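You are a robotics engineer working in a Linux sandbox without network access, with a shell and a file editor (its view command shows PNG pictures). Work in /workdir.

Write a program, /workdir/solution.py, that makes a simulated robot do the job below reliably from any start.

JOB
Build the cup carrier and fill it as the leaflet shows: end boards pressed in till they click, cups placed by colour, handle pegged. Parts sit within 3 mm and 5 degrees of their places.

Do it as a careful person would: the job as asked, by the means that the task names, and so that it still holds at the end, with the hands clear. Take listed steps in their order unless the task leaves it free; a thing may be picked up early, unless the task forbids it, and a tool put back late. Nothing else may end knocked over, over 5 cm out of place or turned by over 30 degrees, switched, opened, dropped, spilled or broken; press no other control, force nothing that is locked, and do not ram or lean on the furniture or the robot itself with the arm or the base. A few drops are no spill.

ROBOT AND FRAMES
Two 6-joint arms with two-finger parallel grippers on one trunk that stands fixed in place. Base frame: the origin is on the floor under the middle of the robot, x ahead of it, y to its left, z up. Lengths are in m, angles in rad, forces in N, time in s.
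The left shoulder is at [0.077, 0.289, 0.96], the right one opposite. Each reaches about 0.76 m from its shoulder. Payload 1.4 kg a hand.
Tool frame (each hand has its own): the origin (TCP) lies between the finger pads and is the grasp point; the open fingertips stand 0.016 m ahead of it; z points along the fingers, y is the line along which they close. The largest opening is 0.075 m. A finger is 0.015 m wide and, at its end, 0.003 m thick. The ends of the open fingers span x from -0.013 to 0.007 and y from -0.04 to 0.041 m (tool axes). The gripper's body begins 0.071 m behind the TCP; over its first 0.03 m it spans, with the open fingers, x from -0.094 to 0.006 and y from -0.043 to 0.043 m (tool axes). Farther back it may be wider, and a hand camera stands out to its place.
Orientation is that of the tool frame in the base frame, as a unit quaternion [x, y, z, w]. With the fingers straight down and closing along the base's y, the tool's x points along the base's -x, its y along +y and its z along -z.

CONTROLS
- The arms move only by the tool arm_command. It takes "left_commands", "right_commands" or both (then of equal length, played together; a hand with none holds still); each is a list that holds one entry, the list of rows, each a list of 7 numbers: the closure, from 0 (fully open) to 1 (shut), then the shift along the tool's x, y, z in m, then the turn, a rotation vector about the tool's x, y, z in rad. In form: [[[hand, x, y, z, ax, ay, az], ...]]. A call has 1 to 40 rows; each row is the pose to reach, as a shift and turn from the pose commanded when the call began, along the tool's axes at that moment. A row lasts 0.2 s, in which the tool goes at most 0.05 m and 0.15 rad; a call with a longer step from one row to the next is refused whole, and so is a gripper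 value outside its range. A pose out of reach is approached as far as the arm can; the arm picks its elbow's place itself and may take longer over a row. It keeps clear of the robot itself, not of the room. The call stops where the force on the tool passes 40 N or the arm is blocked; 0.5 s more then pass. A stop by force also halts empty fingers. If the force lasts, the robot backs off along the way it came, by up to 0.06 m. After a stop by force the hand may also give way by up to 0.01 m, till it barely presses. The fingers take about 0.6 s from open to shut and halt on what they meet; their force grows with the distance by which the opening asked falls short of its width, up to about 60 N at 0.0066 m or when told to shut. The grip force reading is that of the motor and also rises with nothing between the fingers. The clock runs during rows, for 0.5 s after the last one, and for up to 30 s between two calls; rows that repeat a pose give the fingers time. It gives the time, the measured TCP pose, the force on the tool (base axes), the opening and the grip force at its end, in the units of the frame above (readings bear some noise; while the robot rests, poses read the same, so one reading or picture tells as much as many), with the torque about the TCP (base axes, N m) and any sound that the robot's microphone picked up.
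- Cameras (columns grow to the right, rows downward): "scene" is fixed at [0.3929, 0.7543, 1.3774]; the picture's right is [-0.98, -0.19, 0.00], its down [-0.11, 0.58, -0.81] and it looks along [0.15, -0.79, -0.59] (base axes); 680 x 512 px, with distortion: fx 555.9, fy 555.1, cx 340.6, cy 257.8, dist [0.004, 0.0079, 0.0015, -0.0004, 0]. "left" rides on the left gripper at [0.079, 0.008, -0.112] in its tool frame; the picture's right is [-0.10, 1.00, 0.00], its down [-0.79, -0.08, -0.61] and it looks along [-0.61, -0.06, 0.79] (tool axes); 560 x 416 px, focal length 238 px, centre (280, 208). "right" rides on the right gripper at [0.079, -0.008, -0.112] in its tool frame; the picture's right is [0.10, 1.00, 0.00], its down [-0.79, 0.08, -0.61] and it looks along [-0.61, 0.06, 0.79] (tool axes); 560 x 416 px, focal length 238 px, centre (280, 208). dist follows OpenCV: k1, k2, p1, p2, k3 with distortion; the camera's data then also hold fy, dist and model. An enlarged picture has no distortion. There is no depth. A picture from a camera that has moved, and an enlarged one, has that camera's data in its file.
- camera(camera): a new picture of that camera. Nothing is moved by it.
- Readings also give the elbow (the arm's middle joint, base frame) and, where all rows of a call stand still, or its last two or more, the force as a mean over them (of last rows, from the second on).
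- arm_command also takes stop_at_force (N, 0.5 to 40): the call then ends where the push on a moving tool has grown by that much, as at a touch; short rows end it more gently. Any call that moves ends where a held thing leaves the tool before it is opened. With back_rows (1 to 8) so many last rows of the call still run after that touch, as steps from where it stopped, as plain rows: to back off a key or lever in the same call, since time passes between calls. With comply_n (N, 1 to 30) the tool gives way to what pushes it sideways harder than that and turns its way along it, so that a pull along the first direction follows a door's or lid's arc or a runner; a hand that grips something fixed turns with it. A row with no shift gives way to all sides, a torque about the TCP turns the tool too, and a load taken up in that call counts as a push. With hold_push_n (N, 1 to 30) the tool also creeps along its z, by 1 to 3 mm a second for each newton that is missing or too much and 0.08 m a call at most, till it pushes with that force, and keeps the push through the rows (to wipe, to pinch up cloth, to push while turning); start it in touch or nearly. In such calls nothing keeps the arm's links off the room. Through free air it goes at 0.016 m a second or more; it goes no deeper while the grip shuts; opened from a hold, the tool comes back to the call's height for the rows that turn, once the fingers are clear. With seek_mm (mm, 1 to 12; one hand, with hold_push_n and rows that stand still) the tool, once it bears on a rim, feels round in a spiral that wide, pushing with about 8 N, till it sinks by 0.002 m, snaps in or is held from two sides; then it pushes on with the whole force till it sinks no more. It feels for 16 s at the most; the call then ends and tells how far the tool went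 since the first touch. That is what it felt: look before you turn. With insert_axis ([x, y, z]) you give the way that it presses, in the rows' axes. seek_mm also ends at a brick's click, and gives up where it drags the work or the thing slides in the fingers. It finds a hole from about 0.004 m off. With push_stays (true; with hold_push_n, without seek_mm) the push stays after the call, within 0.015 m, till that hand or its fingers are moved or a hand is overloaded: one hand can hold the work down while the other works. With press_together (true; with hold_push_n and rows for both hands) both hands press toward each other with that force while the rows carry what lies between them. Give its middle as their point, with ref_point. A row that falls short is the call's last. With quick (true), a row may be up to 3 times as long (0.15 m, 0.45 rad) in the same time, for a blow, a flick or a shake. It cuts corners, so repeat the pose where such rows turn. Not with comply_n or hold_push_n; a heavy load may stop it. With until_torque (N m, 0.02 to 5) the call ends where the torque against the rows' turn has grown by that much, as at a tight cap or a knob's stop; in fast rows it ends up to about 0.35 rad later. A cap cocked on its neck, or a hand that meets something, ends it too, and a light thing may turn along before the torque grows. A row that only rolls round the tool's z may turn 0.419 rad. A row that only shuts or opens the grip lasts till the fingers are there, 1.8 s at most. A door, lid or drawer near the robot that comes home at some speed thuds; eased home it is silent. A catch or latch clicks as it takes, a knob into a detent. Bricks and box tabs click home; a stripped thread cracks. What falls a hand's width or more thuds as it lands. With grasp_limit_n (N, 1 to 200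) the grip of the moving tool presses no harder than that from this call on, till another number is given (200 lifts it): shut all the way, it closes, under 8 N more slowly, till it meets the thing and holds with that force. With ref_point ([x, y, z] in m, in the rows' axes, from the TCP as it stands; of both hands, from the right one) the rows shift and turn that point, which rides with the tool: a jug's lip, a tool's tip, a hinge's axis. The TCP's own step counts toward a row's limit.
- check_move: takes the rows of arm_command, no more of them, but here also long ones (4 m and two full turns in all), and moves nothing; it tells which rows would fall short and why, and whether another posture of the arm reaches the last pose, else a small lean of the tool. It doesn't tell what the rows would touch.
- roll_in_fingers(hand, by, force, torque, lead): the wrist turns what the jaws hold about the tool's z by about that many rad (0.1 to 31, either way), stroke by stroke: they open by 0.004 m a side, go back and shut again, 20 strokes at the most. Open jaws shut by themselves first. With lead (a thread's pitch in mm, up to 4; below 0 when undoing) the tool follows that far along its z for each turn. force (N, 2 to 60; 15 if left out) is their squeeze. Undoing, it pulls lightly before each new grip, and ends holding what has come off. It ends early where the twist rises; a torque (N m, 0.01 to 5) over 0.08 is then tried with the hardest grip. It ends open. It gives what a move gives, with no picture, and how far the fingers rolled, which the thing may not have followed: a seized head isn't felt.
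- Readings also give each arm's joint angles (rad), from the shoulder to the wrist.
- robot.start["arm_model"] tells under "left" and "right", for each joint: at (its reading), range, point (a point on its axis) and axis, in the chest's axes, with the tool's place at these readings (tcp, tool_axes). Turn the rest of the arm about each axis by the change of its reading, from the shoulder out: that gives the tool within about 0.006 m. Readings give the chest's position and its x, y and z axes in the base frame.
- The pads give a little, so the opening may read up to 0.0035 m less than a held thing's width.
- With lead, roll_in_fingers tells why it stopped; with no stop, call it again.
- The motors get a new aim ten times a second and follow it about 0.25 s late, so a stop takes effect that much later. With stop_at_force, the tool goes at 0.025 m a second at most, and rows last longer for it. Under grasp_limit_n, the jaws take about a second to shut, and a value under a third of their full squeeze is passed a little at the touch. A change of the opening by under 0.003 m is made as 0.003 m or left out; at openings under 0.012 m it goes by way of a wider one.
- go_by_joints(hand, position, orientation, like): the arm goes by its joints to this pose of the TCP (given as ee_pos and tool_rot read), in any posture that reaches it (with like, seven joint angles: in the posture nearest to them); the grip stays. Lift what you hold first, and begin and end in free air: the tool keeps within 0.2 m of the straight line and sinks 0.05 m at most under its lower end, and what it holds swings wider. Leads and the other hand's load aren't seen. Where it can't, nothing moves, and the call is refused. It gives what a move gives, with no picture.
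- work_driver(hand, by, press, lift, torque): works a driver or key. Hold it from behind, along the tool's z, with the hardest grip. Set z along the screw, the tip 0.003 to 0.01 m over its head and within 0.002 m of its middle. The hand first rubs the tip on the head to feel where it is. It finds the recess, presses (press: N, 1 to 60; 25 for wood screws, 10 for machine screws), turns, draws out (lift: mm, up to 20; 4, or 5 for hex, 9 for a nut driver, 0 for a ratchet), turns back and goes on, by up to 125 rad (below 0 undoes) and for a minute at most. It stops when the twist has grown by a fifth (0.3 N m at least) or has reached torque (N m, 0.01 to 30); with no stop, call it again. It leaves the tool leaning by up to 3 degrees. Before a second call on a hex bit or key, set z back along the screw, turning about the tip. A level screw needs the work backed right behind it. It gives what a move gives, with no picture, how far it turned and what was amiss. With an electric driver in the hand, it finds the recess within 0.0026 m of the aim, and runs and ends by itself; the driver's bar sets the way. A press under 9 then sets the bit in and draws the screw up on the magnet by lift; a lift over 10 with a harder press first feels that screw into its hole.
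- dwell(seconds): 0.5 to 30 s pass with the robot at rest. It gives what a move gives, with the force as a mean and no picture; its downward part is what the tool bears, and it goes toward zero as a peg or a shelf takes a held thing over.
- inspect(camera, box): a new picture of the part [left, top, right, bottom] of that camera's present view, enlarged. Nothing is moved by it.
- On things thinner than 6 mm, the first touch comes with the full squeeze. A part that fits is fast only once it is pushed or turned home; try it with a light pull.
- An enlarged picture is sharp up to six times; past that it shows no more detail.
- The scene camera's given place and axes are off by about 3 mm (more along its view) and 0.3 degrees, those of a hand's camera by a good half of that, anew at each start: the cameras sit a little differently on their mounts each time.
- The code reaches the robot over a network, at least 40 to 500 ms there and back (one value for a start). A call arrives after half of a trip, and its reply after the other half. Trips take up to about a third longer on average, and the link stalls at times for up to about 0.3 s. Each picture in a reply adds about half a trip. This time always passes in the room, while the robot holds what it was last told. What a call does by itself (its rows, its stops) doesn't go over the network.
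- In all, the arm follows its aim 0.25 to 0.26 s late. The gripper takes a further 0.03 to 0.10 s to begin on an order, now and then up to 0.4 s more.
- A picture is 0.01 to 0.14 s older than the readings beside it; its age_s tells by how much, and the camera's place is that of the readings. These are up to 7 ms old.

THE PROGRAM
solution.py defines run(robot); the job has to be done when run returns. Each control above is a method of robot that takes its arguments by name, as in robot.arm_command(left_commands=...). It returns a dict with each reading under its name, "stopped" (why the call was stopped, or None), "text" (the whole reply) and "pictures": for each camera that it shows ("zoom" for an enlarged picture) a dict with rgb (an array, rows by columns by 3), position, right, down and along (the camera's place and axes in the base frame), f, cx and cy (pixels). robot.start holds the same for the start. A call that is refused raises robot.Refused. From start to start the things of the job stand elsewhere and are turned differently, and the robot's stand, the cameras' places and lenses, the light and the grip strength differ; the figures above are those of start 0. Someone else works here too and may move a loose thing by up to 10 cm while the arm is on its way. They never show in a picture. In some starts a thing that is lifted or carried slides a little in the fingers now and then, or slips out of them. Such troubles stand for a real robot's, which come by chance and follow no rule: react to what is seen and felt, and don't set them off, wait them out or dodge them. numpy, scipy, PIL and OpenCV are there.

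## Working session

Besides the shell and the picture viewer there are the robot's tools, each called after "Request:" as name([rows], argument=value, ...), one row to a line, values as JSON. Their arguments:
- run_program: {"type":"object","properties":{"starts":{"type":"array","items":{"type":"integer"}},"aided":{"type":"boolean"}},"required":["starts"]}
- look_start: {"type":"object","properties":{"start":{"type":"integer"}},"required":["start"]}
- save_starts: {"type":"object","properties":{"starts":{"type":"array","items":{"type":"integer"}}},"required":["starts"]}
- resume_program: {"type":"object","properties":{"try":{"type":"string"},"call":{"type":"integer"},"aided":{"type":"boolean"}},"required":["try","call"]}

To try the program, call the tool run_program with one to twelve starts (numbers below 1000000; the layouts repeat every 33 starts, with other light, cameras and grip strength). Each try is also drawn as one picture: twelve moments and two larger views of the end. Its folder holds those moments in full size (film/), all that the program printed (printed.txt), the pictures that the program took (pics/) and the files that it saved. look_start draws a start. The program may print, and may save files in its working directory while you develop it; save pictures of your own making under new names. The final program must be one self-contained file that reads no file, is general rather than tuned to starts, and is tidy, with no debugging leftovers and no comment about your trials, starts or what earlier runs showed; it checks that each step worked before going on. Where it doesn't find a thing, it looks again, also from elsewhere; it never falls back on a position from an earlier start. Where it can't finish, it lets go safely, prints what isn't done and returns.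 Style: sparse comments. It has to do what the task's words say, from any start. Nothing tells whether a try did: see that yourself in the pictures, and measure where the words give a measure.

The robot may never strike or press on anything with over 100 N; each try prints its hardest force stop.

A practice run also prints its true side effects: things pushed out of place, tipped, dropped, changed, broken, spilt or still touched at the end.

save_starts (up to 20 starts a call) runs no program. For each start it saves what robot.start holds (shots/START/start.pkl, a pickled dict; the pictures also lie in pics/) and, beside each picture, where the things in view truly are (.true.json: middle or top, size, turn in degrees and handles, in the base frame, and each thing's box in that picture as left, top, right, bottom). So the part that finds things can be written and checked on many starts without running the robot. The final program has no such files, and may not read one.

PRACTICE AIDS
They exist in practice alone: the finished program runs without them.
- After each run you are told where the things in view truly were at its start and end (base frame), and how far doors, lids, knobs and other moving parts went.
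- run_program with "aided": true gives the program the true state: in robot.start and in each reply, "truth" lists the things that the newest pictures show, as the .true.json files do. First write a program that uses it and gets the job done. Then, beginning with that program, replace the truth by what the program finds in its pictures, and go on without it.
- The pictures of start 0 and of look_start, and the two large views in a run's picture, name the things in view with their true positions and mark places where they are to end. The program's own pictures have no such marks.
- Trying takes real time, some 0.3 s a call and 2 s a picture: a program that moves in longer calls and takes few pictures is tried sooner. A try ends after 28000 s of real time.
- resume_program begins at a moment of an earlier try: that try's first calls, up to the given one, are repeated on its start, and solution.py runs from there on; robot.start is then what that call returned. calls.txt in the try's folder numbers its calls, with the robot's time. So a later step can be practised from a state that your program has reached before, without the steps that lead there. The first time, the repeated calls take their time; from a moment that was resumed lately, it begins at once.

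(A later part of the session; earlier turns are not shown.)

```bash
cd /workdir/dev/src; cat j_grasps.py k_cell.py m_job.py
```

```text
# ---------------------------------------------------------------- how each part is taken and put in

class Grasp:
    def __init__(self, T, width, cost, fitting=True):
        self.T, self.width, self.cost, self.fitting = T, width * MM, cost, fitting


class Kind:
    """A part's grasps, spare opening (taking, leaving), grip force, symmetry and the stroke that puts it in.

    `mouths` are the distances from home at which it meets an opening, `push` the force that seats it."""

    def __init__(self, grasps, spare, squeeze, turns, mouths, push, way=-EZ):
        self.grasps, self.spare, self.squeeze = grasps, np.array(spare) * MM, squeeze
        self.turns = np.array([turn(z=2 * math.pi * k / turns) for k in range(turns)])
        self.mouths, self.push, self.way = np.array(mouths) * MM, push, way


def by_the_tips(x, low, lean, heading=0):
    """A grasp whose lower fingertip corner is at the height `low`, with the tips' middle at x along its heading."""
    T = hanging(0, 0, 0, 0, lean)
    tips = apply(T, [[6.5 * MM, 0, 16 * MM], [-5 * MM, 0, 16 * MM]])
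    return turn(z=heading * DEG) @ shift(x * MM - tips[:, 0].mean(), 0, low * MM - tips[:, 2].min()) @ T


HOVER = 0.045
CUP = Kind([Grasp(by_the_tips(-3 + lean / 5, 56, lean), 48.6, abs(lean - 12) / 20) for lean in (-12, 0, 12, 23, 34, 44)],
           (18, 6), 25, 24, [42], 2)
KINDS = {
    LONG: Kind([Grasp(by_the_tips(x, 28, lean), 6, abs(x) / 30 + abs(lean - 5) / 25)
                for x in (-62, 0, 58) for lean in (-15, 0, 10, 20, 32, 42)], (18, 14), 60, 2, [8], 5),
    CROSS: Kind([Grasp(by_the_tips(x, low, lean), 8, abs(x) / 40 + abs(lean - 5) / 25 + low / 10 - 2.2)
                 for x, low in ((-40, 30), (-31, 22), (26, 22), (38, 31), (44, 32))
                 for lean in (-15, -7, 0, 8, 18, 30, 42, 52)], (11, 11), 200, 2, [42, 21], 8),
    END: Kind([Grasp(by_the_tips(-4 + lean / 3, low, lean), 8, abs(lean - 5) / 20 + 0.3 * (low < 90))
               for low in (72, 96) for lean in (-15, -7, 0, 8, 16, 26)]
              + [Grasp(by_the_tips(-3 + lean / 4, 103, lean, 90), 37, 1.5 + abs(lean - 15) / 20)
                 for lean in (-10, 0, 10, 20, 30, 40)], (13, 13), 200, 2, [42, 21, 8], 35),
    BAR: Kind([Grasp(by_the_tips(-109 + lean / 30, -5.5, lean), 14, abs(lean - 35) / 15) for lean in (35, 42)]
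              + [Grasp(by_the_tips(108, -5.5, lean, 180), 14, abs(lean) / 15) for lean in (-20, -10, 0, 10)]
              + [Grasp(by_the_tips(x, -5.5, lean), 14, abs(x) / 50 + lean / 30, False)
                 for x in (-100, -50, 0) for lean in (0, 15, 30, 42)], (22, 12), 200, 2, [219, 33], 0, EX),
    PEG: Kind([Grasp(hanging(0, 0, 19 * MM, 0, lean) @ shift(x=0.5 * MM, z=-11.5 * MM), 13.6, abs(lean) / 60)
               for lean in (-120, -105, -90, -72, -58, -48, -20, 0, 20, 40, 48, 58, 68, 78, 90, 105, 120)],
              (18, 8), 40, 24, [24], 5),
    **{shape: CUP for shape in CUPS.values()}}

# The leaflet: where the parts go on the base.
PLACES = {
    LONG: [shift(0, y * MM, 6 * MM) for y in (-PITCH, 0, PITCH)],
    CROSS: [flat(x * MM, 0, math.pi / 2, 14 * MM) for x in (-31, 31)],
    END: [flat(x * MM, 0, math.pi / 2, 6 * MM) for x in (-93, 93)],
    **{CUPS[hue]: [shift(x * MM, 31 * MM, 14 * MM), shift(-x * MM, -31 * MM, 14 * MM)]
       for hue, x in (('blue', -PITCH), ('green', PITCH), ('white', 0))},
    BAR: [shift(z=(6 + HOLE_Z) * MM)],
    PEG: [shift(x * MM, 0, (14 + HOLE_Z) * MM) for x in (-PEG_X, PEG_X)]}


class Option:
    """One way to be at a part: its pose as the grasp takes it, and the joint angles along the stroke that leads there."""

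    def __init__(self, part, joints, cost):
        self.part, self.joints, self.cost, self.gap = part, joints, cost, None


def alike(shape, poses):
    """All the poses that a part can't be told apart in; a lying peg is also taken a little from the side."""
    turns = KINDS[shape].turns
    if shape is PEG and poses[0][2, 2] < 0.7:
        level = [T @ turn(z=math.atan2(T[2, 1], T[2, 0])) for T in poses]
        return np.array([T @ turn(z=(half + roll) * DEG) for T in level for half in (0, 180) for roll in (0, -12, 12)])
    return np.array([T @ R for T in poses for R in turns])


def strokes(shape, poses, grasp, fitting):
    """The tool's poses on its way to each of the part's poses, from home backward."""
    kind = KINDS[shape]
    length = kind.mouths[0] + 0.02 if fitting else HOVER
    backs = -length * poses[:, :3, :3] @ kind.way if fitting else np.tile(length * EZ, (len(poses), 1))
    tools = np.repeat((poses @ grasp.T)[:, None], int(length / 0.04) + 2, 1)
    tools[..., :3, 3] += np.linspace(0, 1, tools.shape[1])[:, None] * backs[:, None]
    return tools


def awkwardness(hand, tools):
    joints, margin = hand.joints_for(tools)
    margin, wrist = margin.min(-1), abs(joints[..., 4:] - [math.pi / 2, 0]).max(-2)
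    return joints, np.where(margin > 0.06, 10 * np.maximum(0.3 - margin, 0) + wrist @ [0.8, 0.3], np.inf)


def tightness(gap):
    return np.inf if gap < TIGHT else 0.025 / gap - 0.025 / FAR_OFF


def reach(spaces, shape, poses, fitting=False, only=None):
    """For each (hand, grasp) that can get at a part in one of these poses, the best way of doing so."""
    kind, poses, found = KINDS[shape], alike(shape, poses), {}
    for space, grasp in itertools.product(spaces, kind.grasps):
        if fitting > grasp.fitting or (only is not None and (space.hand, grasp) not in only):
            continue
        hull = space.hand.hull(grasp.width + kind.spare[int(fitting)])
        choices = [Option(*o) for o in zip(poses, *awkwardness(space.hand, strokes(shape, poses, grasp, fitting)))]
        while (best := min(choices, key=lambda o: o.cost)).cost < np.inf and best.gap is None:
            best.gap = space.gap(best.joints[0], hull, TABLE - 0.02)
            if best.gap > TIGHT:
                best.gap = min([best.gap] + [space.gap(q, hull, TABLE - 0.02) for q in best.joints[1:]])
            low = apply(best.part @ grasp.T, hull)[:, 2].min() - TABLE
            best.cost += tightness(best.gap) + (np.inf if low < -MM else 0.6 * max(0, 2 - low / MM))
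        if best.cost < np.inf:
            found[space.hand, grasp] = best
    return found


def pair(picks, puts):
    """The best (cost, hand, grasp, pick, put) with one grasp for both."""
    plans = [(pick.cost + grasp.cost + puts[hand, grasp].cost, hand, grasp, pick, puts[hand, grasp])
             for (hand, grasp), pick in picks.items() if (hand, grasp) in puts]
    return min(plans, key=lambda p: p[0], default=(np.inf, None, None, None, None))
# ---------------------------------------------------------------- the two hands among the things

class Cell:
    """Moves the hands about and keeps what is known of the things up to date."""

    def __init__(self, robot):
        self.hands = [Hand(robot, 'left', 1), Hand(robot, 'right', -1)]
        self.things = []

    def other(self, hand):
        return self.hands[hand is self.hands[0]]

    def space(self, hand, without=None, shy=True):
        things = [n for n in self.things if n not in (without, hand.load)]
        return Space(hand, things, self.other(hand) if shy else None)

    def travel(self, hand, goal):
        hull = hand.hull(hand.width)
        if hand.load:
            hull = np.vstack([hull, apply(inv(hand.tool.T), hand.load.dots())])
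        hand.slack = between(np.eye(4), hand.slack, 0.6)
        hand.refresh()
        path = route(self.space(hand), hand.q, goal, hull)
        if path is None and not self.parked(self.other(hand)):
            self.park(self.other(hand))
            path = route(self.space(hand), hand.q, goal, hull)
        if path is None:
            raise Failed(f'the {hand.name} hand has no clear way')
        spy('travel', hand.name, len(path))  #DBG
        hand.drive(path)

    def parked(self, hand):
        return norm(hand.tool.T[:3, 3] - stance(hand, PARKED)[:3, 3]) < 0.04

    def park(self, hand):
        if not self.parked(hand):
            goal = backward(hand.side, stance(hand, PARKED))[0]
            path = route(self.space(hand), hand.q, goal, hand.hull(hand.width))
            if path is None:
                raise Failed(f'the {hand.name} hand has no clear way back')
            hand.drive(path)

    def make_room(self, hand, joints):
        space = self.space(hand)
        space.things = space.other
        if min(space.gap(q, hand.hull(OPEN), 0) for q in joints) < 0.012:
            self.park(self.other(hand))

    def look(self, sights, stages=COARSE):
        """Takes a picture for each (hand, points to show) and fits the hands and the things near them to these."""
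        views = [hand.view(focus, self.other(hand).body) for hand, focus in sights]
        spy_look(self, views, sights, stages)  #DBG
        return self.match(views, sights, stages)

    def match(self, views, sights, stages):
        centre = np.vstack([focus for _, focus in sights]).mean(0)
        nodes = [n for n in self.things if n.shape is not LEAFLET and norm(n.middle() - centre) < n.shape.radius + 0.12]
        free = {m: m.play for n in nodes + [hand.tool for hand, _ in sights] for m in n.chain() if m.play is not None}
        before = [hand.tool.T for hand, _ in sights]  #DBG
        fit = Fit(views, nodes, self.things, free, stages)
        spy('look', [round(v.zoom, 1) for v in views], [round(fit.support(nodes, v)[0], 2) for v in views], round(fit.cost), *[tw(inv(T) @ h.tool.T) for T, (h, _) in zip(before, sights)])  #DBG
        spy_fit(views, fit)  #DBG
        for hand in self.hands:
            hand.trust()
        fit.views = views
        return fit

    def watch(self, hand, points, worker_joints):
        """Takes a hand to where its camera sees the points from another side than the working hand's does."""
        worker, centre = self.other(hand), points.mean(0)
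        ghosts = [n for q in worker_joints for n in worker.ghost(q)]
        own = unit(centre - worker.eye.world()[:3, 3])
        eye, hull = hand.eye.T, hand.hull(hand.width)
        ahead = [shift(*-(eye[:3, 3] + distance * unit(np.array([-0.24, side, 1]))))
                 for distance in (0.23, 0.29, 0.36) for side in (-0.4, 0, 0.4)]
        tools = np.array([hanging(*centre, heading, lean, sway) for heading in range(-120, 121, 15)
                          for lean in (10, 25, 40, 52, 63) for sway in (-20, 0, 20)])
        tools = np.vstack([(tools[:, None] @ np.array(ahead)).reshape(-1, 4, 4), [hand.tool.T]])
        joints, margin = hand.joints_for(tools)
        sight = centre - (tools @ eye)[:, :3, 3]
        cost = (2 * abs(unit(sight) @ own) ** 2 + 4 * norm(sight, axis=1) + 2 * abs(unit(sight)[:, 2] + 0.5)
                + 0.1 * abs(joints - hand.q).sum(1))
        cost[-1] -= 0.3
        space, best = self.space(hand, shy=False), (np.inf, None)
        space.other = cKDTree(np.vstack([n.dots() for n in ghosts]))
        for k in [k for k in np.argsort(cost) if margin[k] > 0.1][:400]:
            if cost[k] > best[0]:
                break
            if space.gap(joints[k], hull) > 0.018:
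                hand.tool.T = tools[k]
                hidden = 1 - hand.lens.sees(points, self.things + ghosts[:7], 6 * MM).mean()
                best = min(best, (cost[k] + 4 * hidden, k), key=lambda b: b[0])
        hand.refresh()
        spy('watch', best, sight[best[1] or 0])  #DBG
        if best[1] is not None and best[1] < len(tools) - 1:
            self.travel(hand, joints[best[1]])
        return best[1] is not None
# ---------------------------------------------------------------- the job

IN_HAND = np.array([3 * MM, 1 * MM, 3 * MM, 0.7 * DEG, 3 * DEG, 0.7 * DEG])
SEATED = spread(1, 0.7, 1.5, 0.6)


def corners(node, T=None):
    return apply(node.world() if T is None else T, node.shape.corners)


class Job(Cell):
    def begin(self):
        base = Node('base', BASE)
        views = survey(self.hands, base) or survey(self.hands, base)
        if not views:
            raise Failed('the base was not found')
        self.base = loose('base', BASE, base.T)
        self.stock = stock = Stock(views, self.base)
        self.things = stock.things
        self.steps = [stock.plates[:3], stock.plates[3:5], stock.plates[5:], stock.cups[:4], stock.cups[4:],
                      [stock.bar], stock.pegs]
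        self.vacant = {shape: list(places) for shape, places in PLACES.items()}

    def work(self):
        for parts in self.steps:
            while parts:
                checkpoint(self)  #DBG
                self.next_of(parts)
        for hand in self.hands:
            self.park(hand)

    def plan(self, part):
        spaces = [self.space(hand, part, shy=False) for hand in self.hands]
        return plan(spaces, part, [self.base.world() @ T for T in self.vacant[part.shape]])

    def next_of(self, parts):
        plans = [(p, part) for part in parts for p in [self.plan(part)] if p]
        if not plans:
            raise Failed(f'the {parts[0].name} is out of reach')
        (cost, hand, grasp, pick, put), part = min(plans, key=lambda p: p[0][0])
        spy('PLAN', part.name, hand.name, round(cost, 1), tw(grasp.T), pick.gap, put.gap, put.joints[0])  #DBG
        seat = inv(self.base.world()) @ put.part
        self.take(part, hand, grasp, pick)
        self.put(part, hand, grasp, seat)
        parts.remove(part)
        places = self.vacant[part.shape]
        places.pop(int(np.argmin([norm(T[:3, 3] - seat[:3, 3]) for T in places])))

    def take(self, part, hand, grasp, pick):
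        kind, hold = KINDS[part.shape], grasp.T
        part.T = inv(part.parent.world()) @ pick.part
        self.make_room(hand, pick.joints[[0, -1]])
        hand.open(grasp.width + kind.spare[0])
        self.travel(hand, pick.joints[-1])
        for _ in range(2):
            fit = self.look([(hand, corners(part))])
            worth = evidence(fit.views, [part], self.things, fit)
            miss = twist(inv(pose(pick.back) @ part.world() @ hold) @ hand.tool.T)
            spy('hover', round(worth, 2), tw(untwist(miss)))  #DBG
            if norm(miss[:3]) < 5 * MM:
                break
            hand.slide(pose(pick.back) @ part.world() @ hold)
        hand.slide(pose(0.6 * pick.back) @ part.world() @ hold)
        hand.slide(part.world() @ hold)
        spy('at', tw(inv(part.world() @ hold) @ hand.tool.T))  #DBG
        hand.shut(kind.squeeze)
        spy('shut', hand.width, tw(inv(part.world() @ hold) @ hand.tool.T))  #DBG
        if abs(hand.width - grasp.width + 1.5 * MM) > 3.5 * MM:
            raise Failed(f'the {part.name} was missed')
        part.parent, part.T, hand.load = seated(np.eye(4), hand.tool, IN_HAND), inv(hold), part
        hand.slide(pose(pick.back) @ hand.tool.T, free=False)
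        spy('lifted', hand.width, hand.force)  #DBG

    def put(self, part, hand, grasp, seat):
        kind, helper = KINDS[part.shape], self.other(hand)

        def goal(depth):
            return self.base.world() @ seat @ pose(-kind.way * depth)

        def aim(depth):
            return goal(depth) @ inv(part.world()) @ hand.tool.T

        def offsets():
            return apply(inv(goal(0)), corners(part)) - part.shape.corners

        def left():
            return -(offsets() @ kind.way).mean()

        def look(stages):
            focus = np.vstack([corners(part), corners(part, goal(0))])
            fit = self.look([(hand, focus), (helper, focus)][:1 + watched], stages)
            spy('   part', [round(fit.support([part], v)[0], 2) for v in fit.views], tw(inv(goal(0)) @ part.world()), 'grip', tw(part.parent.T))  #DBG

        joints = hand.joints_for(np.array([aim(kind.mouths[0] + 0.025), aim(0)]))[0]
        self.make_room(hand, joints)
        self.travel(hand, joints[0])
        X = apply(goal(kind.mouths[0]), part.shape.dots)
        watched = self.watch(helper, X[np.argsort(-part.shape.dots @ kind.way)[:len(X) // 4:len(X) // 200 + 1]], joints)
        look(COARSE)
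        for mouth in kind.mouths:
            for attempt in range(5):
                hand.slide(aim(mouth + 6 * MM), 0.15)
                spy('   above', tw(inv(goal(0)) @ part.world()))  #DBG
                look(FINE)
                hand.slide(aim(max(mouth - 10 * MM, 0)), 0.15, free=False)
                spy('   in', tw(inv(goal(0)) @ part.world()), hand.force)  #DBG
                if left() > mouth - 4 * MM:
                    hand.drive(hand.goal, push=goal(0)[:3, :3] @ kind.way * 6, free=False)
                    spy('   pushed', tw(inv(goal(0)) @ part.world()), hand.force)  #DBG
                if left() < mouth - 4 * MM:
                    break
                look(FINE)
                hand.slide(aim(mouth + 14 * MM), free=False)
            else:
                raise Failed(f'the {part.name} does not go in')
        hand.slide(aim(0), 0.15, free=False)
        spy('   down', tw(inv(goal(0)) @ part.world()), hand.force)  #DBG
        hand.drive(hand.goal, push=goal(0)[:3, :3] @ kind.way * kind.push, free=False)
        spy('   pressed', tw(inv(goal(0)) @ part.world()), hand.force)  #DBG
        hand.drive(hand.goal, free=False)
        look(FINE)
        T = inv(self.base.world()) @ part.world()
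        hand.open(grasp.width + kind.spare[1])
        part.parent, part.T, hand.load = seated(seat, self.base.parent, SEATED), np.eye(4), None
        part.parent.T = T
        hand.slide(shift(z=kind.hover) @ hand.tool.T)
        look(FINE)


def run(robot):
    job = Job(robot)
    job.begin()
    job.work()
```

```bash
cd /workdir/dev; cat build.py spy.py live.py dbg.py off.py exp1.py
```

```text
import glob,sys
src=[open(f).read().strip('\n') for f in sorted(glob.glob('/workdir/dev/src/*.py'))]
text='\n\n\n'.join(src)+'\n'
if 'final' in sys.argv:
    text=''.join(l for l in text.splitlines(True) if '#DBG' not in l)
else:
    r=[a for a in sys.argv[1:] if a.endswith('.pkl')]
    text+=f'\nRESUME={r[0] if r else None!r}\n'+open('/workdir/dev/spy.py').read()+open('/workdir/dev/live.py').read()+''.join(open(a).read() for a in sys.argv[1:] if a.endswith('.py'))
compile(text,'solution.py','exec')
open('/workdir/solution.py','w').write(text);print(len(text.splitlines()),'lines')
import os,time,pickle,io
def spy(*a): print('  .',*a,flush=True)
def spy_reply(hand,reply): pass
def spy_look(*a): pass
def spy_fit(*a): pass
def checkpoint(*a): pass
def tw(T): d=twist(T); return np.round(np.r_[d[:3]*1e3,d[3:]/DEG],1)
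def _named():
    G=globals();N={k:v for k,v in G.items() if isinstance(v,Shape) or (isinstance(v,type) and k in('Node','View','Hand','Job','Stock','Cell','Grasp','Option'))}
    for k in('FINGERS','LIMBS'): N.update({f'{k}{i}':s for i,s in enumerate(G[k])})
    N.update({'cup'+k:s for k,s in CUPS.items()});return N
def dump(obj,f):
    ids={id(v):k for k,v in _named().items()}
    class P(pickle.Pickler):
        def persistent_id(s,o): return 'robot' if hasattr(type(o),'is_robot') and not isinstance(o,type) else ids.get(id(o))
    with open(f,'wb') as o: P(o).dump(obj)
def undump(f,robot=None):
    N=_named();N['robot']=robot
    class U(pickle.Unpickler):
        def persistent_load(s,k): return N[k]
    return U(open(f,'rb')).load()
def draw(view,nodes,hiders,sc=2,fit=None,gain=.7):
    im=cv2.resize((255*(view.rgb/255.)**gain).astype(np.uint8),None,fx=sc,fy=sc,interpolation=cv2.INTER_CUBIC)
    for o in ([o for o in fit.lines if o.view is view] if fit else [Outline(view,n,hiders,7) for n in nodes]):
        if not len(o.X):continue
        uv=o.locate()
        if not fit:o.aim()
        for i,(u,a,s) in enumerate(zip(uv,o.along,o.span)):
            col=(0,255,255) if not fit else (0,255,0) if o.hold[i]>.4 else (255,0,255)
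            p,q=[tuple(np.round(((u+k*a*s*.15+.5)*sc-.5)*16).astype(int)) for k in (-1,1)]
            cv2.line(im,p,q,col,1,cv2.LINE_AA,4)
    return im
def spy_move(*a): pass
np.set_printoptions(legacy='1.25',precision=4,suppress=True,linewidth=200)
class Proxy:
    is_robot=True
    def __init__(s,r): s.r,s.start,s.Refused,s.n,s.t=r,r.start,r.Refused,0,0
    def __getattr__(s,k):
        def f(**a):
            s.n+=1;out=getattr(s.r,k)(**a);s.t=out.get('time_s',s.t);return out
        return f
def spy(*a):
    with open('log.txt','a') as f: print(f'{PX.n} {PX.t:.0f}s',*a,file=f)
def spy_reply(hand,reply):
    t=[l for l in reply['text'].splitlines() if not l.startswith(('left_','right_','time_s','chest','left joints','right joints'))]
    if t: spy('   reply',hand.name,' | '.join(t)[:260])
def spy_look(job,views,*a):
    for v in views: v.tones={}
    dump((job,views,*a),f'look{PX.n:04d}.pkl')
def spy_fit(views,fit):
    ims=[draw(v,None,None,1,fit) for v in views];h=max(i.shape[0] for i in ims)
    cv2.imwrite(f'look{PX.n:04d}.jpg',np.hstack([np.pad(i,((0,h-i.shape[0]),(0,0),(0,0))) for i in ims])[...,::-1])
def checkpoint(job): spy('checkpoint');dump((job,PX.n),f'ck{PX.n:04d}.pkl')
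def spy_move(h,before,drag,pace,free):
    with open('moves.pkl','ab') as f: pickle.dump(dict(n=PX.n,side=h.side,q0=before,q=h.q,goal=h.goal,drag=drag,sag=h.sag.copy(),push=h.push,pace=pace,free=free,load=h.load and h.load.name,force=h.force),f)
_run=run
def run(robot):
    global PX
    PX=Proxy(robot);t=time.time()
    try:
        if RESUME:
            job,PX.n=undump(RESUME,PX);job.work()
        else: _run(PX)
    except Exception as e:
        import traceback;spy(traceback.format_exc());print('EXC',repr(e))
    spy('end',round(time.time()-t),round(time.process_time()))
import glob,pickle,json,sys,time
for f in sorted(glob.glob('/workdir/dev/src/*.py')): exec(compile(open(f).read(),f,'exec'),globals())
exec(open("/workdir/dev/spy.py").read())
np.set_printoptions(precision=4,suppress=True,linewidth=190)
def load(s): return pickle.load(open(f'/workdir/shots/{s}/start.pkl','rb'))
def truth(s):
    T={}
    for c in ['scene','left','right']:
        for t in json.load(open(f'/workdir/shots/{s}/pics/000_{c}.true.json'))['things']: T[(t['name'],tuple(t['centre']))]=t
    return list(T.values())
def tnodes(tr):
    N={}
    g=lambda n:[t for t in tr if t['name']==n]
    t=g('carrier base')[0];N['base']=Node('base',BASE,flat(*t['centre'][:2],t['yaw']*DEG))
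    L=g('long slat');C=g('cross slat')
    pts=np.array([t['centre'][:2] for t in sorted(L+C,key=lambda t:t['centre'][1])]);d=unit(pts[-1]-pts[0]);yaw=math.atan2(d[1],d[0])-math.pi/2
    c=pts.mean(0)+d*.036
    N['rack']=Node('rack',RACK,flat(*c,yaw))
    for i,s in enumerate([LONG]*3+[CROSS]*2+[END]*2): N[f'p{i}']=Node(f'p{i}',s,shift(0,(i-3)*.036,.006),N['rack'])
    t=g('handle bar')[0];N['bar']=Node('bar',BAR,flat(*t['centre'][:2],t['yaw']*DEG,.738))
    for i,t in enumerate(g('tall tea cup')): N[f'c{i}']=Node(f'c{i}',CUPS['white'],flat(*t['centre'][:2],0))
    return N
def grid(ims,cols,f='/workdir/dev/v/a.png'):
    h=max(i.shape[0] for i in ims);w=max(i.shape[1] for i in ims)
    ims=[np.pad(i,((0,h-i.shape[0]),(0,w-i.shape[1]),(0,0))) for i in ims]
    while len(ims)%cols: ims.append(ims[0]*0)
    cv2.imwrite(f,np.vstack([np.hstack(ims[i:i+cols]) for i in range(0,len(ims),cols)])[...,::-1])
from dbg import *
class R0:
    def __init__(s,n): s.start=load(n)
def world(n):
    r=R0(n);H=[Hand(r,'left',1),Hand(r,'right',-1)]
    for h in H: h.q=h.goal=backward(h.side,stance(h,PARKED))[0];h.refresh()
    S=Stock.__new__(Stock);tr=truth(n);N=tnodes(tr)
    S.base=loose('base',BASE,N['base'].T);S.rack=loose('rack',RACK,N['rack'].T)
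    S.plates=[Node(nm,s,parent=seated(shift(0,(k-3)*.036,.006),S.rack.parent,IN_RACK)) for k,(nm,s) in enumerate(zip('LLLXXEE',[LONG]*3+[CROSS]*2+[END]*2))]
    C=[N[k].T for k in N if k[0]=='c'];rng=np.random.default_rng(n);rng.shuffle(C)
    S.cups=[loose('c',CUPS[h],T) for T,h in zip(C,['blue','green','white']*2)]
    S.bar=loose('B',BAR,shift(z=-.008)@N['bar'].T);S.pegs=[]
    for t in tr:
        if t['name']=='handle peg':
            p=loose('p',PEG,flat(*t['centre'][:2],rng.uniform(0,7)));S.pegs.append(p)
            if not t['tilt']: p.T=shift(z=.03)
    S.things=[S.base,S.rack,*S.plates,*S.cups,S.bar,*S.pegs]
    return H,S
if __name__=='__main__':
  for n in range(int(sys.argv[1]),33,2):
    H,S=world(n);t=time.time();out=''
    if len(sys.argv)>2: S.base.parent.T=flat(*eval(sys.argv[2]),yaw_of(S.base.parent.T))
    free={k:list(v) for k,v in PLACES.items()}
    for p in [*S.plates,*S.cups,S.bar,*S.pegs]:
        if not free[p.shape]: continue
        sp=[Space(h,[x for x in S.things if x is not p]) for h in H];B=S.base.world()
        b=plan(sp,p,[B@T for T in free[p.shape]])
        k=0
        if b: k=int(np.argmin([norm((B@T)[:3,3]-b[4].part[:3,3]) for T in free[p.shape]]));out+=f' {p.name}{b[1].name[0]}{b[0]:<4.1f}'
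        else:
            K=KINDS[p.shape]
            pk=any(cheapest(options(s.hand,alike(p,p.world()),G.T,None,K.hover),s,s.hand.hull(G.width+K.spare[0])) for s in sp for G in K.grasps)
            pt=any(cheapest(options(s.hand,np.vstack([alike(p,B@T) for T in free[p.shape]]),G.T,K.way,K.mouths[0]+.02),s,s.hand.hull(G.width+K.spare[1])) for s in sp for G in K.grasps)
            out+=f' {p.name}'+('-' if pk else 'P')+('-' if pt else 'Q')+'***'
        p.T=np.eye(4);p.parent=Node('s',T=free[p.shape].pop(k),parent=S.base.parent)
    print(f'{n:2d} {B[0,3]:.2f} {B[1,3]:5.2f} {wrap(yaw_of(B)/DEG,180):4.0f}',out,round(time.time()-t),flush=True)
def put(self, part, hand, grasp, seat):
    kind, helper = KINDS[part.shape], self.other(hand);rng=np.random.default_rng(1)
    goal=lambda d,off=np.eye(4): self.base.world() @ seat @ pose(-kind.way * d)@off
    aim=lambda d,off=np.eye(4): goal(d,off) @ inv(part.world()) @ hand.tool.T
    st=lambda: tw(inv(goal(0)) @ part.world())
    def look(stages=FINE):
        focus = np.vstack([corners(part), corners(part, goal(0))]);self.look([(hand, focus), (helper, focus)], stages)
    joints = hand.joints_for(np.array([aim(kind.mouths[0] + 0.025), aim(0)]))[0]
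    self.travel(hand, joints[0]);X = apply(goal(kind.mouths[0]), part.shape.dots)
    self.watch(helper, X[np.argsort(-part.shape.dots @ kind.way)[:len(X) // 4:len(X) // 200 + 1]], joints)
    look(COARSE)
    def dither(amp,force,n=18):
        q=hand.goal;rates=joint_rates(hand.side,q)[:3];F=FRICTION+FRICTION_PER_REACH*norm(rates[:,0])
        c=q+hand.sag+rates.T@(-EZ*force)/STIFFNESS;t=np.arange(1,n+1)[:,None]
        env=np.minimum(1,np.minimum(t,n-t)/2)
        rows=c+env*amp*F*np.sin(2*math.pi*t/np.array([4.3,3.4,5.2,3.8,4.7,3.1])+rng.uniform(0,7,6))
        hand.push=-EZ*force;hand.send([forward(hand.side,r) for r in rows])
    def circle_(lat,force,n=18):
        q=hand.goal;J=joint_rates(hand.side,q);t=np.arange(1,n+1)[:,None];env=np.minimum(1,np.minimum(t,n-t)/2);a=2*math.pi*t/5
        W=np.hstack([env*lat*np.cos(a),env*lat*np.sin(a),-force+0*t,0*t,0*t,env*lat*.06*np.sin(a*1.4)])
        hand.push=-EZ*force;hand.send([forward(hand.side,r) for r in q+hand.sag+W@J/STIFFNESS])
    S=[('d1.5/3',lambda:dither(1.5,3)),('d2.5/3',lambda:dither(2.5,3)),('c4/5',lambda:circle_(4,5)),('d2/7',lambda:dither(2,7))]
    for k in range(40):
        off=flat(*rng.uniform(-1.3,1.3,2)*MM,rng.uniform(-.3,.3)*DEG,0)
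        hand.slide(aim(.022,off));hand.slide(aim(.011,off),.15)
        if k%2==0: look()
        a=st();hand.slide(aim(.004,off),.15,free=False);b=st();name,f=S[k%4]
        if b[2]<5.5 and abs(hand.force[2])<3: name='-'
        else: f()
        spy('TRY',name,a[[0,1,2,5]],b[[0,1,2,5]],st()[[0,1,2,5]],hand.force)
        hand.slide(aim(.012),free=False)
    raise Failed('done')
Job.put=put
```

View /workdir/start0/pics/000_scene.png

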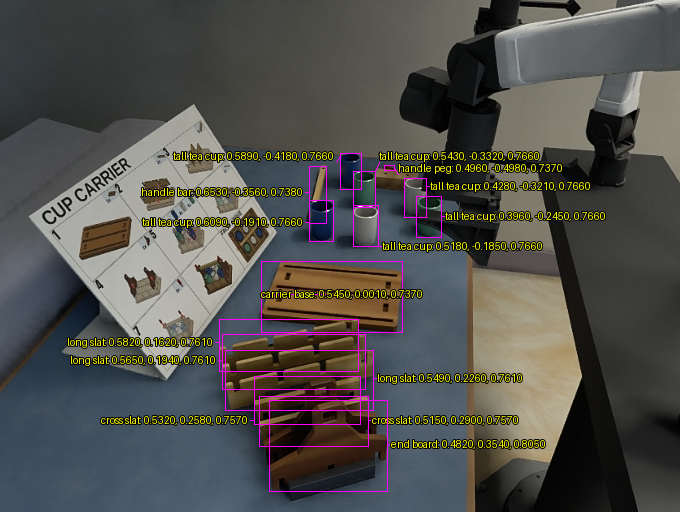

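```bash
cd /workdir; ls runs; cd dev; git add -A src *.py >/dev/null 2>&1; git commit -qm "state before rewrite" ; ls ../runs/017*; sed -n 1,75p ../runs/017_start14/log.txt | cut -c1-220
```

```text
002_start1
004_start8
005_start8
006_start0
006_start16
006_start23
007_start8
008_start1
008_start23
008_start5
009_start1
010_start1
011_start0
011_start1
011_start12
011_start14
011_start15
011_start16
011_start21
011_start28
011_start3
011_start5
012_start1
012_start14
013_start1
013_start14
013_start5
014_start1
015_start1
016_start1
016_start12
016_start14
017_start1
017_start12
017_start14
018_start1
018_start12
018_start14
../runs/017_start1:
calls.txt
ck0032.pkl
ck0056.pkl
ck0097.pkl
ck0124.pkl
film
film.png
log.txt
look0035.jpg
look0035.pkl
look0043.jpg
look0043.pkl
look0046.jpg
look0046.pkl
look0052.jpg
look0052.pkl
look0056.jpg
look0056.pkl
look0059.jpg
look0059.pkl
look0068.jpg
look0068.pkl
look0071.jpg
look0071.pkl
look0075.jpg
look0075.pkl
look0079.jpg
look0079.pkl
look0083.jpg
look0083.pkl
look0087.jpg
look0087.pkl
look0093.jpg
look0093.pkl
look0097.jpg
look0097.pkl
look0100.jpg
look0100.pkl
look0102.jpg
look0102.pkl
look0111.jpg
look0111.pkl
look0114.jpg
look0114.pkl
look0120.jpg
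look0120.pkl
look0124.jpg
look0124.pkl
look0127.jpg
look0127.pkl
look0135.jpg
look0135.pkl
look0138.jpg
look0138.pkl
look0142.jpg
look0142.pkl
look0146.jpg
look0146.pkl
look0150.jpg
look0150.pkl
look0154.jpg
look0154.pkl
look0158.jpg
look0158.pkl
look0162.jpg
look0162.pkl
look0166.jpg
look0166.pkl
look0170.jpg
look0170.pkl
look0174.jpg
look0174.pkl
look0178.jpg
look0178.pkl
pics
printed.txt
solution.py

../runs/017_start12:
calls.txt
ck0032.pkl
ck0056.pkl
ck0087.pkl
ck0110.pkl
ck0157.pkl
film
film.png
log.txt
look0035.jpg
look0035.pkl
look0043.jpg
look0043.pkl
look0046.jpg
look0046.pkl
look0052.jpg
look0052.pkl
look0056.jpg
look0056.pkl
look0059.jpg
look0059.pkl
look0066.jpg
look0066.pkl
look0069.jpg
look0069.pkl
look0073.jpg
look0073.pkl
look0077.jpg
look0077.pkl
look0083.jpg
look0083.pkl
look0087.jpg
look0087.pkl
look0090.jpg
look0090.pkl
look0097.jpg
look0097.pkl
look0100.jpg
look0100.pkl
look0106.jpg
look0106.pkl
look0110.jpg
look0110.pkl
look0113.jpg
look0113.pkl
look0115.jpg
look0115.pkl
look0123.jpg
look0123.pkl
look0126.jpg
look0126.pkl
look0131.jpg
look0131.pkl
look0135.jpg
look0135.pkl
look0139.jpg
look0139.pkl
look0143.jpg
look0143.pkl
look0147.jpg
look0147.pkl
look0153.jpg
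look0153.pkl
look0157.jpg
look0157.pkl
pics
printed.txt
solution.py

../runs/017_start14:
calls.txt
ck0032.pkl
ck0088.pkl
ck0138.pkl
ck0162.pkl
ck0193.pkl
ck0220.pkl
ck0250.pkl
ck0279.pkl
ck0306.pkl
film
film.png
log.txt
look0035.jpg
look0035.pkl
look0043.jpg
look0043.pkl
look0046.jpg
look0046.pkl
look0050.jpg
look0050.pkl
look0054.jpg
look0054.pkl
look0058.jpg
look0058.pkl
look0062.jpg
look0062.pkl
look0066.jpg
look0066.pkl
look0070.jpg
look0070.pkl
look0074.jpg
look0074.pkl
look0078.jpg
look0078.pkl
look0084.jpg
look0084.pkl
look0088.jpg
look0088.pkl
look0091.jpg
look0091.pkl
look0093.jpg
look0093.pkl
look0101.jpg
look0101.pkl
look0104.jpg
look0104.pkl
look0108.jpg
look0108.pkl
look0112.jpg
look0112.pkl
look0116.jpg
look0116.pkl
look0120.jpg
look0120.pkl
look0124.jpg
look0124.pkl
look0128.jpg
look0128.pkl
look0134.jpg
look0134.pkl
look0138.jpg
look0138.pkl
look0141.jpg
look0141.pkl
look0149.jpg
look0149.pkl
look0152.jpg
look0152.pkl
look0158.jpg
look0158.pkl
look0162.jpg
look0162.pkl
look0165.jpg
look0165.pkl
look0167.jpg
look0167.pkl
look0176.jpg
look0176.pkl
look0179.jpg
look0179.pkl
look0183.jpg
look0183.pkl
look0189.jpg
look0189.pkl
look0193.jpg
look0193.pkl
look0196.jpg
look0196.pkl
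look0203.jpg
look0203.pkl
look0206.jpg
look0206.pkl
look0210.jpg
look0210.pkl
look0216.jpg
look0216.pkl
look0220.jpg
look0220.pkl
look0224.jpg
look0224.pkl
look0233.jpg
look0233.pkl
look0236.jpg
look0236.pkl
look0240.jpg
look0240.pkl
look0246.jpg
look0246.pkl
look0250.jpg
look0250.pkl
look0253.jpg
look0253.pkl
look0262.jpg
look0262.pkl
look0265.jpg
look0265.pkl
look0269.jpg
look0269.pkl
look0275.jpg
look0275.pkl
look0279.jpg
look0279.pkl
look0283.jpg
look0283.pkl
look0293.jpg
look0293.pkl
look0296.jpg
look0296.pkl
look0302.jpg
look0302.pkl
look0306.jpg
look0306.pkl
look0310.jpg
look0310.pkl
pics
printed.txt
solution.py
32 25s calibration [1.8 2.2 2.5 4.8] 6
32 25s calibration [2.8 1.4 1.7 2.3 1.4 1.1 2.7 2.3 2.  1.7 1.  1.9] 16
32 25s calibration [2.8 1.4 1.7 2.4 1.6 1.  2.7 2.1 2.2 1.7 1.1 1.9] 17
32 25s rack 0.76 [0.3429 0.3214 0.74  ]
32 25s leaflet 1.88 [0.6926 0.1283 0.8625]
32 25s green cup 0.76 [ 0.3335 -0.2423  0.766 ]
32 25s green cup 0.77 [ 0.321 -0.169  0.766]
32 25s blue cup 0.67 [ 0.3987 -0.16    0.766 ]
32 25s blue cup 0.65 [ 0.4735 -0.2411  0.766 ]
32 25s white cup 0.81 [ 0.4683 -0.151   0.766 ]
32 25s white cup 0.71 [ 0.242  -0.1833  0.766 ]
32 25s handle bar 0.85 [ 0.627  -0.2499  0.738 ]
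32 25s peg block 0.82 [ 0.3336 -0.3419  0.745 ]
32 25s peg 0.7 [ 0.4889 -0.3685  0.7368]
32 25s peg 0.69 [ 0.2982 -0.3878  0.7368]
32 25s checkpoint
32 25s PLAN long slat left 1.7 [ -2.    0.   44.9   0.  170.    0. ] 0.01367278189227722 0.02000138834865165 [0.8564 0.716  1.6451 0.6254 1.5648 0.0649]
33 48s travel left 2
35 53s look [1.6] [0.71] 17 [-1.5  0.   2.3  0.1 -0.1 -0. ]
35 53s hover 0.62 [-2.4  1.5  2.1  0.7 -0.3 -0. ]
37 56s at [-0.8  0.1 -0.5  0.1 -0.  -0.1]
38 58s shut 0.0051 [-1.   0.7 -0.2  0.1 -0.2 -0.2]
39 60s lifted 0.0051 [ 0.4  0.  -1. ]
39 60s travel left 3
40 67s watch (1.8919605457429869, 1403) [ 0.0402  0.2937 -0.2043]
40 67s travel right 1
43 72s look [1.3, 2.7] [0.78, 0.82] 8 [ 2.1  1.6  0.3 -0.1  0.4 -0.1] [ 0.4 -0.3  0.9  0.  -0.  -0. ]
43 72s    part [0.64, 0.84] [-6.2  0.8 31.9 -0.8  0.7 -0.2] grip [ 1.1 -1.6  1.1  0.9  0.  -0.2]
44 75s    above [-1.3  0.5 13.6 -0.2  0.4  0.2]
46 75s look [1.3, 2.8] [0.76, 0.83] 9 [-0.1  0.4 -0.7 -0.1  0.  -0. ] [ 0.3 -0.   0.5 -0.1 -0.1 -0. ]
46 75s    part [0.61, 0.83] [-0.7 -0.  13.8 -0.7  0.2  0.1] grip [ 1.  -1.9  1.6  1.6 -0.2 -0.1]
47 77s    in [-0.2  0.2  7.5 -0.3 -0.3 -0. ] [-0.3  0.3  5.5]
48 78s    pushed [-0.3  0.4  7.1 -0.3 -0.2 -0. ] [ 0.4  0.5 10. ]
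50 78s look [1.3, 2.8] [0.76, 0.81] 8 [-0.3  0.2 -0.6  0.  -0.2 -0. ] [ 0.3  0.3  0.   0.  -0.1 -0. ]
50 78s    part [0.57, 0.84] [-0.2  0.6  7.8 -0.  -0.2 -0. ] grip [ 1.  -1.9  1.6  1.3 -0.  -0.1]
52 81s    above [ 1.4  0.2 14.4 -0.  -0.5 -0. ]
54 81s look [1.3, 2.8] [0.77, 0.83] 8 [-0.  -0.1  0.4  0.   0.1  0. ] [-0.1  0.  -0.1 -0.   0.1  0. ]
54 81s    part [0.6, 0.84] [ 1.5  0.2 14.1 -0.1 -0.4 -0.1] grip [ 1.  -1.9  1.5  1.4 -0.1 -0.1]
55 83s    in [ 1.   0.8  7.8 -0.1 -0.1  0. ] [-0.3  0.3  6.1]
56 85s    pushed [ 0.8  0.7  7.5 -0.1 -0.1 -0. ] [ 1.2 -1.3 10.2]
58 85s look [1.3, 2.8] [0.77, 0.81] 7 [ 0.1 -0.1 -0.4 -0.  -0.1  0.1] [ 0.1  0.2  0.1  0.  -0.1 -0.1]
58 85s    part [0.6, 0.84] [ 0.6  0.4  7.8  0.  -0.2 -0.1] grip [ 1.  -1.9  1.6  1.2 -0.1 -0.1]
60 88s    above [ 0.6 -0.4 14.3  0.1  0.  -0.2]
62 88s look [1.3, 2.8] [0.76, 0.83] 7 [-0.9  0.4 -0.8  0.  -0.1 -0.1] [ 0.   0.2 -0.2 -0.   0.1  0.1]
62 88s    part [0.56, 0.84] [ 1.4  0.5 15.5  0.2  0.  -0. ] grip [ 1.  -1.8  1.3  1.1 -0.1 -0.1]
63 90s    in [ 0.4  0.7  9.2  0.2 -0.   0. ] [-0.2  1.5  7.8]
64 91s    pushed [0.3 1.2 9.  0.2 0.  0. ] [ 0.6 -0.5 10.5]
66 91s look [1.3, 2.8] [0.77, 0.81] 8 [ 0.8 -0.3  0.8  0.   0.   0.1] [ 0.1 -0.   0.3  0.  -0.1 -0.1]
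66 91s    part [0.59, 0.84] [-0.2  0.5  7.8  0.1 -0.2 -0.1] grip [ 1.  -1.9  1.6  1.2 -0.3 -0.1]
68 94s    above [-1.1  0.5 12.   0.1  0.3 -0.1]
70 94s look [1.3, 2.8] [0.76, 0.83] 8 [-0.5 -0.2 -0.5  0.   0.  -0. ] [-0.2  0.1 -0.1 -0.   0.1  0.1]
70 94s    part [0.59, 0.84] [-0.7  0.4 12.8 -0.   0.3 -0. ] grip [ 1.  -1.8  1.4  1.3 -0.3 -0.1]
71 97s    in [ 1.8 -0.3  8.7 -0.1 -0.1 -0. ] [0.1 0.  6.6]
72 98s    pushed [ 1.9  0.2  8.5 -0.1 -0.3 -0. ] [ 1.3 -0.4 12.4]
74 98s look [1.3, 2.8] [0.76, 0.81] 8 [ 0.3  0.1  0.2 -0.1  0.   0. ] [ 0.3  0.1  0.1  0.  -0.1 -0.1]
74 98s    part [0.59, 0.84] [ 1.4  0.1  7.9  0.1 -0.2 -0.1] grip [ 0.9 -2.   1.7  1.2 -0.3 -0. ]
76 101s    above [-0.8 -1.3 13.2 -0.   0.  -0.2]
78 101s look [1.3, 2.8] [0.76, 0.81] 8 [ 0.1  0.8  0.7  0.1 -0.1 -0. ] [ 0.1  0.1  0.1  0.   0.  -0. ]
78 101s    part [0.59, 0.83] [-0.8 -0.3 12.5 -0.2  0.1 -0.1] grip [ 1.  -1.9  1.7  1.3 -0.2 -0.1]
79 103s    in [ 1.1 -1.1  0.4 -0.3 -0.2 -0.1] [ 1.3 -1.2 -0.7]
80 104s    down [ 1.2 -0.8  0.4 -0.3 -0.2 -0.1] [ 1.  -0.2  0.1]
81 106s    pressed [ 0.5 -0.1 -0.1 -0.3 -0.1 -0. ] [ 0.2 -1.4  6.3]
84 107s look [1.3, 2.9] [0.78, 0.79] 3 [ 0.6 -1.3  0.4  0.   0.1  0. ] [-0.4 -0.1 -0.4 -0.   0.1  0. ]
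84 107s    part [0.58, 0.75] [ 0.3 -0.2  1.1  1.  -0.6 -0. ] grip [ 1.  -1.5  0.5 -0.  -0.8 -0. ]
88 111s look [1.5, 2.9] [0.78, 0.82] 2 [-0.8  0.1 -1.4 -0.1 -0.3  0. ] [-0.1  0.3 -0.1  0.   0.  -0. ]
88 111s    part [0.64, 0.81] [-0.1 -0.2  0.2 -0.4 -0.1 -0. ] grip [  0.1  62.2   6.2   0.1  -0.6 180. ]
88 111s checkpoint
88 111s PLAN long slat left 1.9 [  0.8   0.   44.    0.  180.    0. ] 0.01260685606724571 0.020008110715361713 [ 0.7201  0.8907  1.3445  0.9264  1.5525 -0.0705]
89 113s travel left 1
91 117s look [1.5] [0.7] 3 [-0.9 -0.8  0.4  0.1 -0.3 -0. ]
91 117s hover 0.61 [-6.4 -3.5  1.3 -0.4 -0.7  0.1]
93 118s look [1.4] [0.7] 3 [-0.3 -0.1  0.2  0.  -0.1  0. ]
93 118s hover 0.55 [-0.2 -0.2  0.4  0.1  0.1 -0. ]
95 122s at [-0.6  0.2 -1.3  0.  -0.1 -0.1]
96 124s shut 0.0051 [-0.4 -0.3 -1.3 -0.1 -0.1  0.1]bash: git: command not found
```

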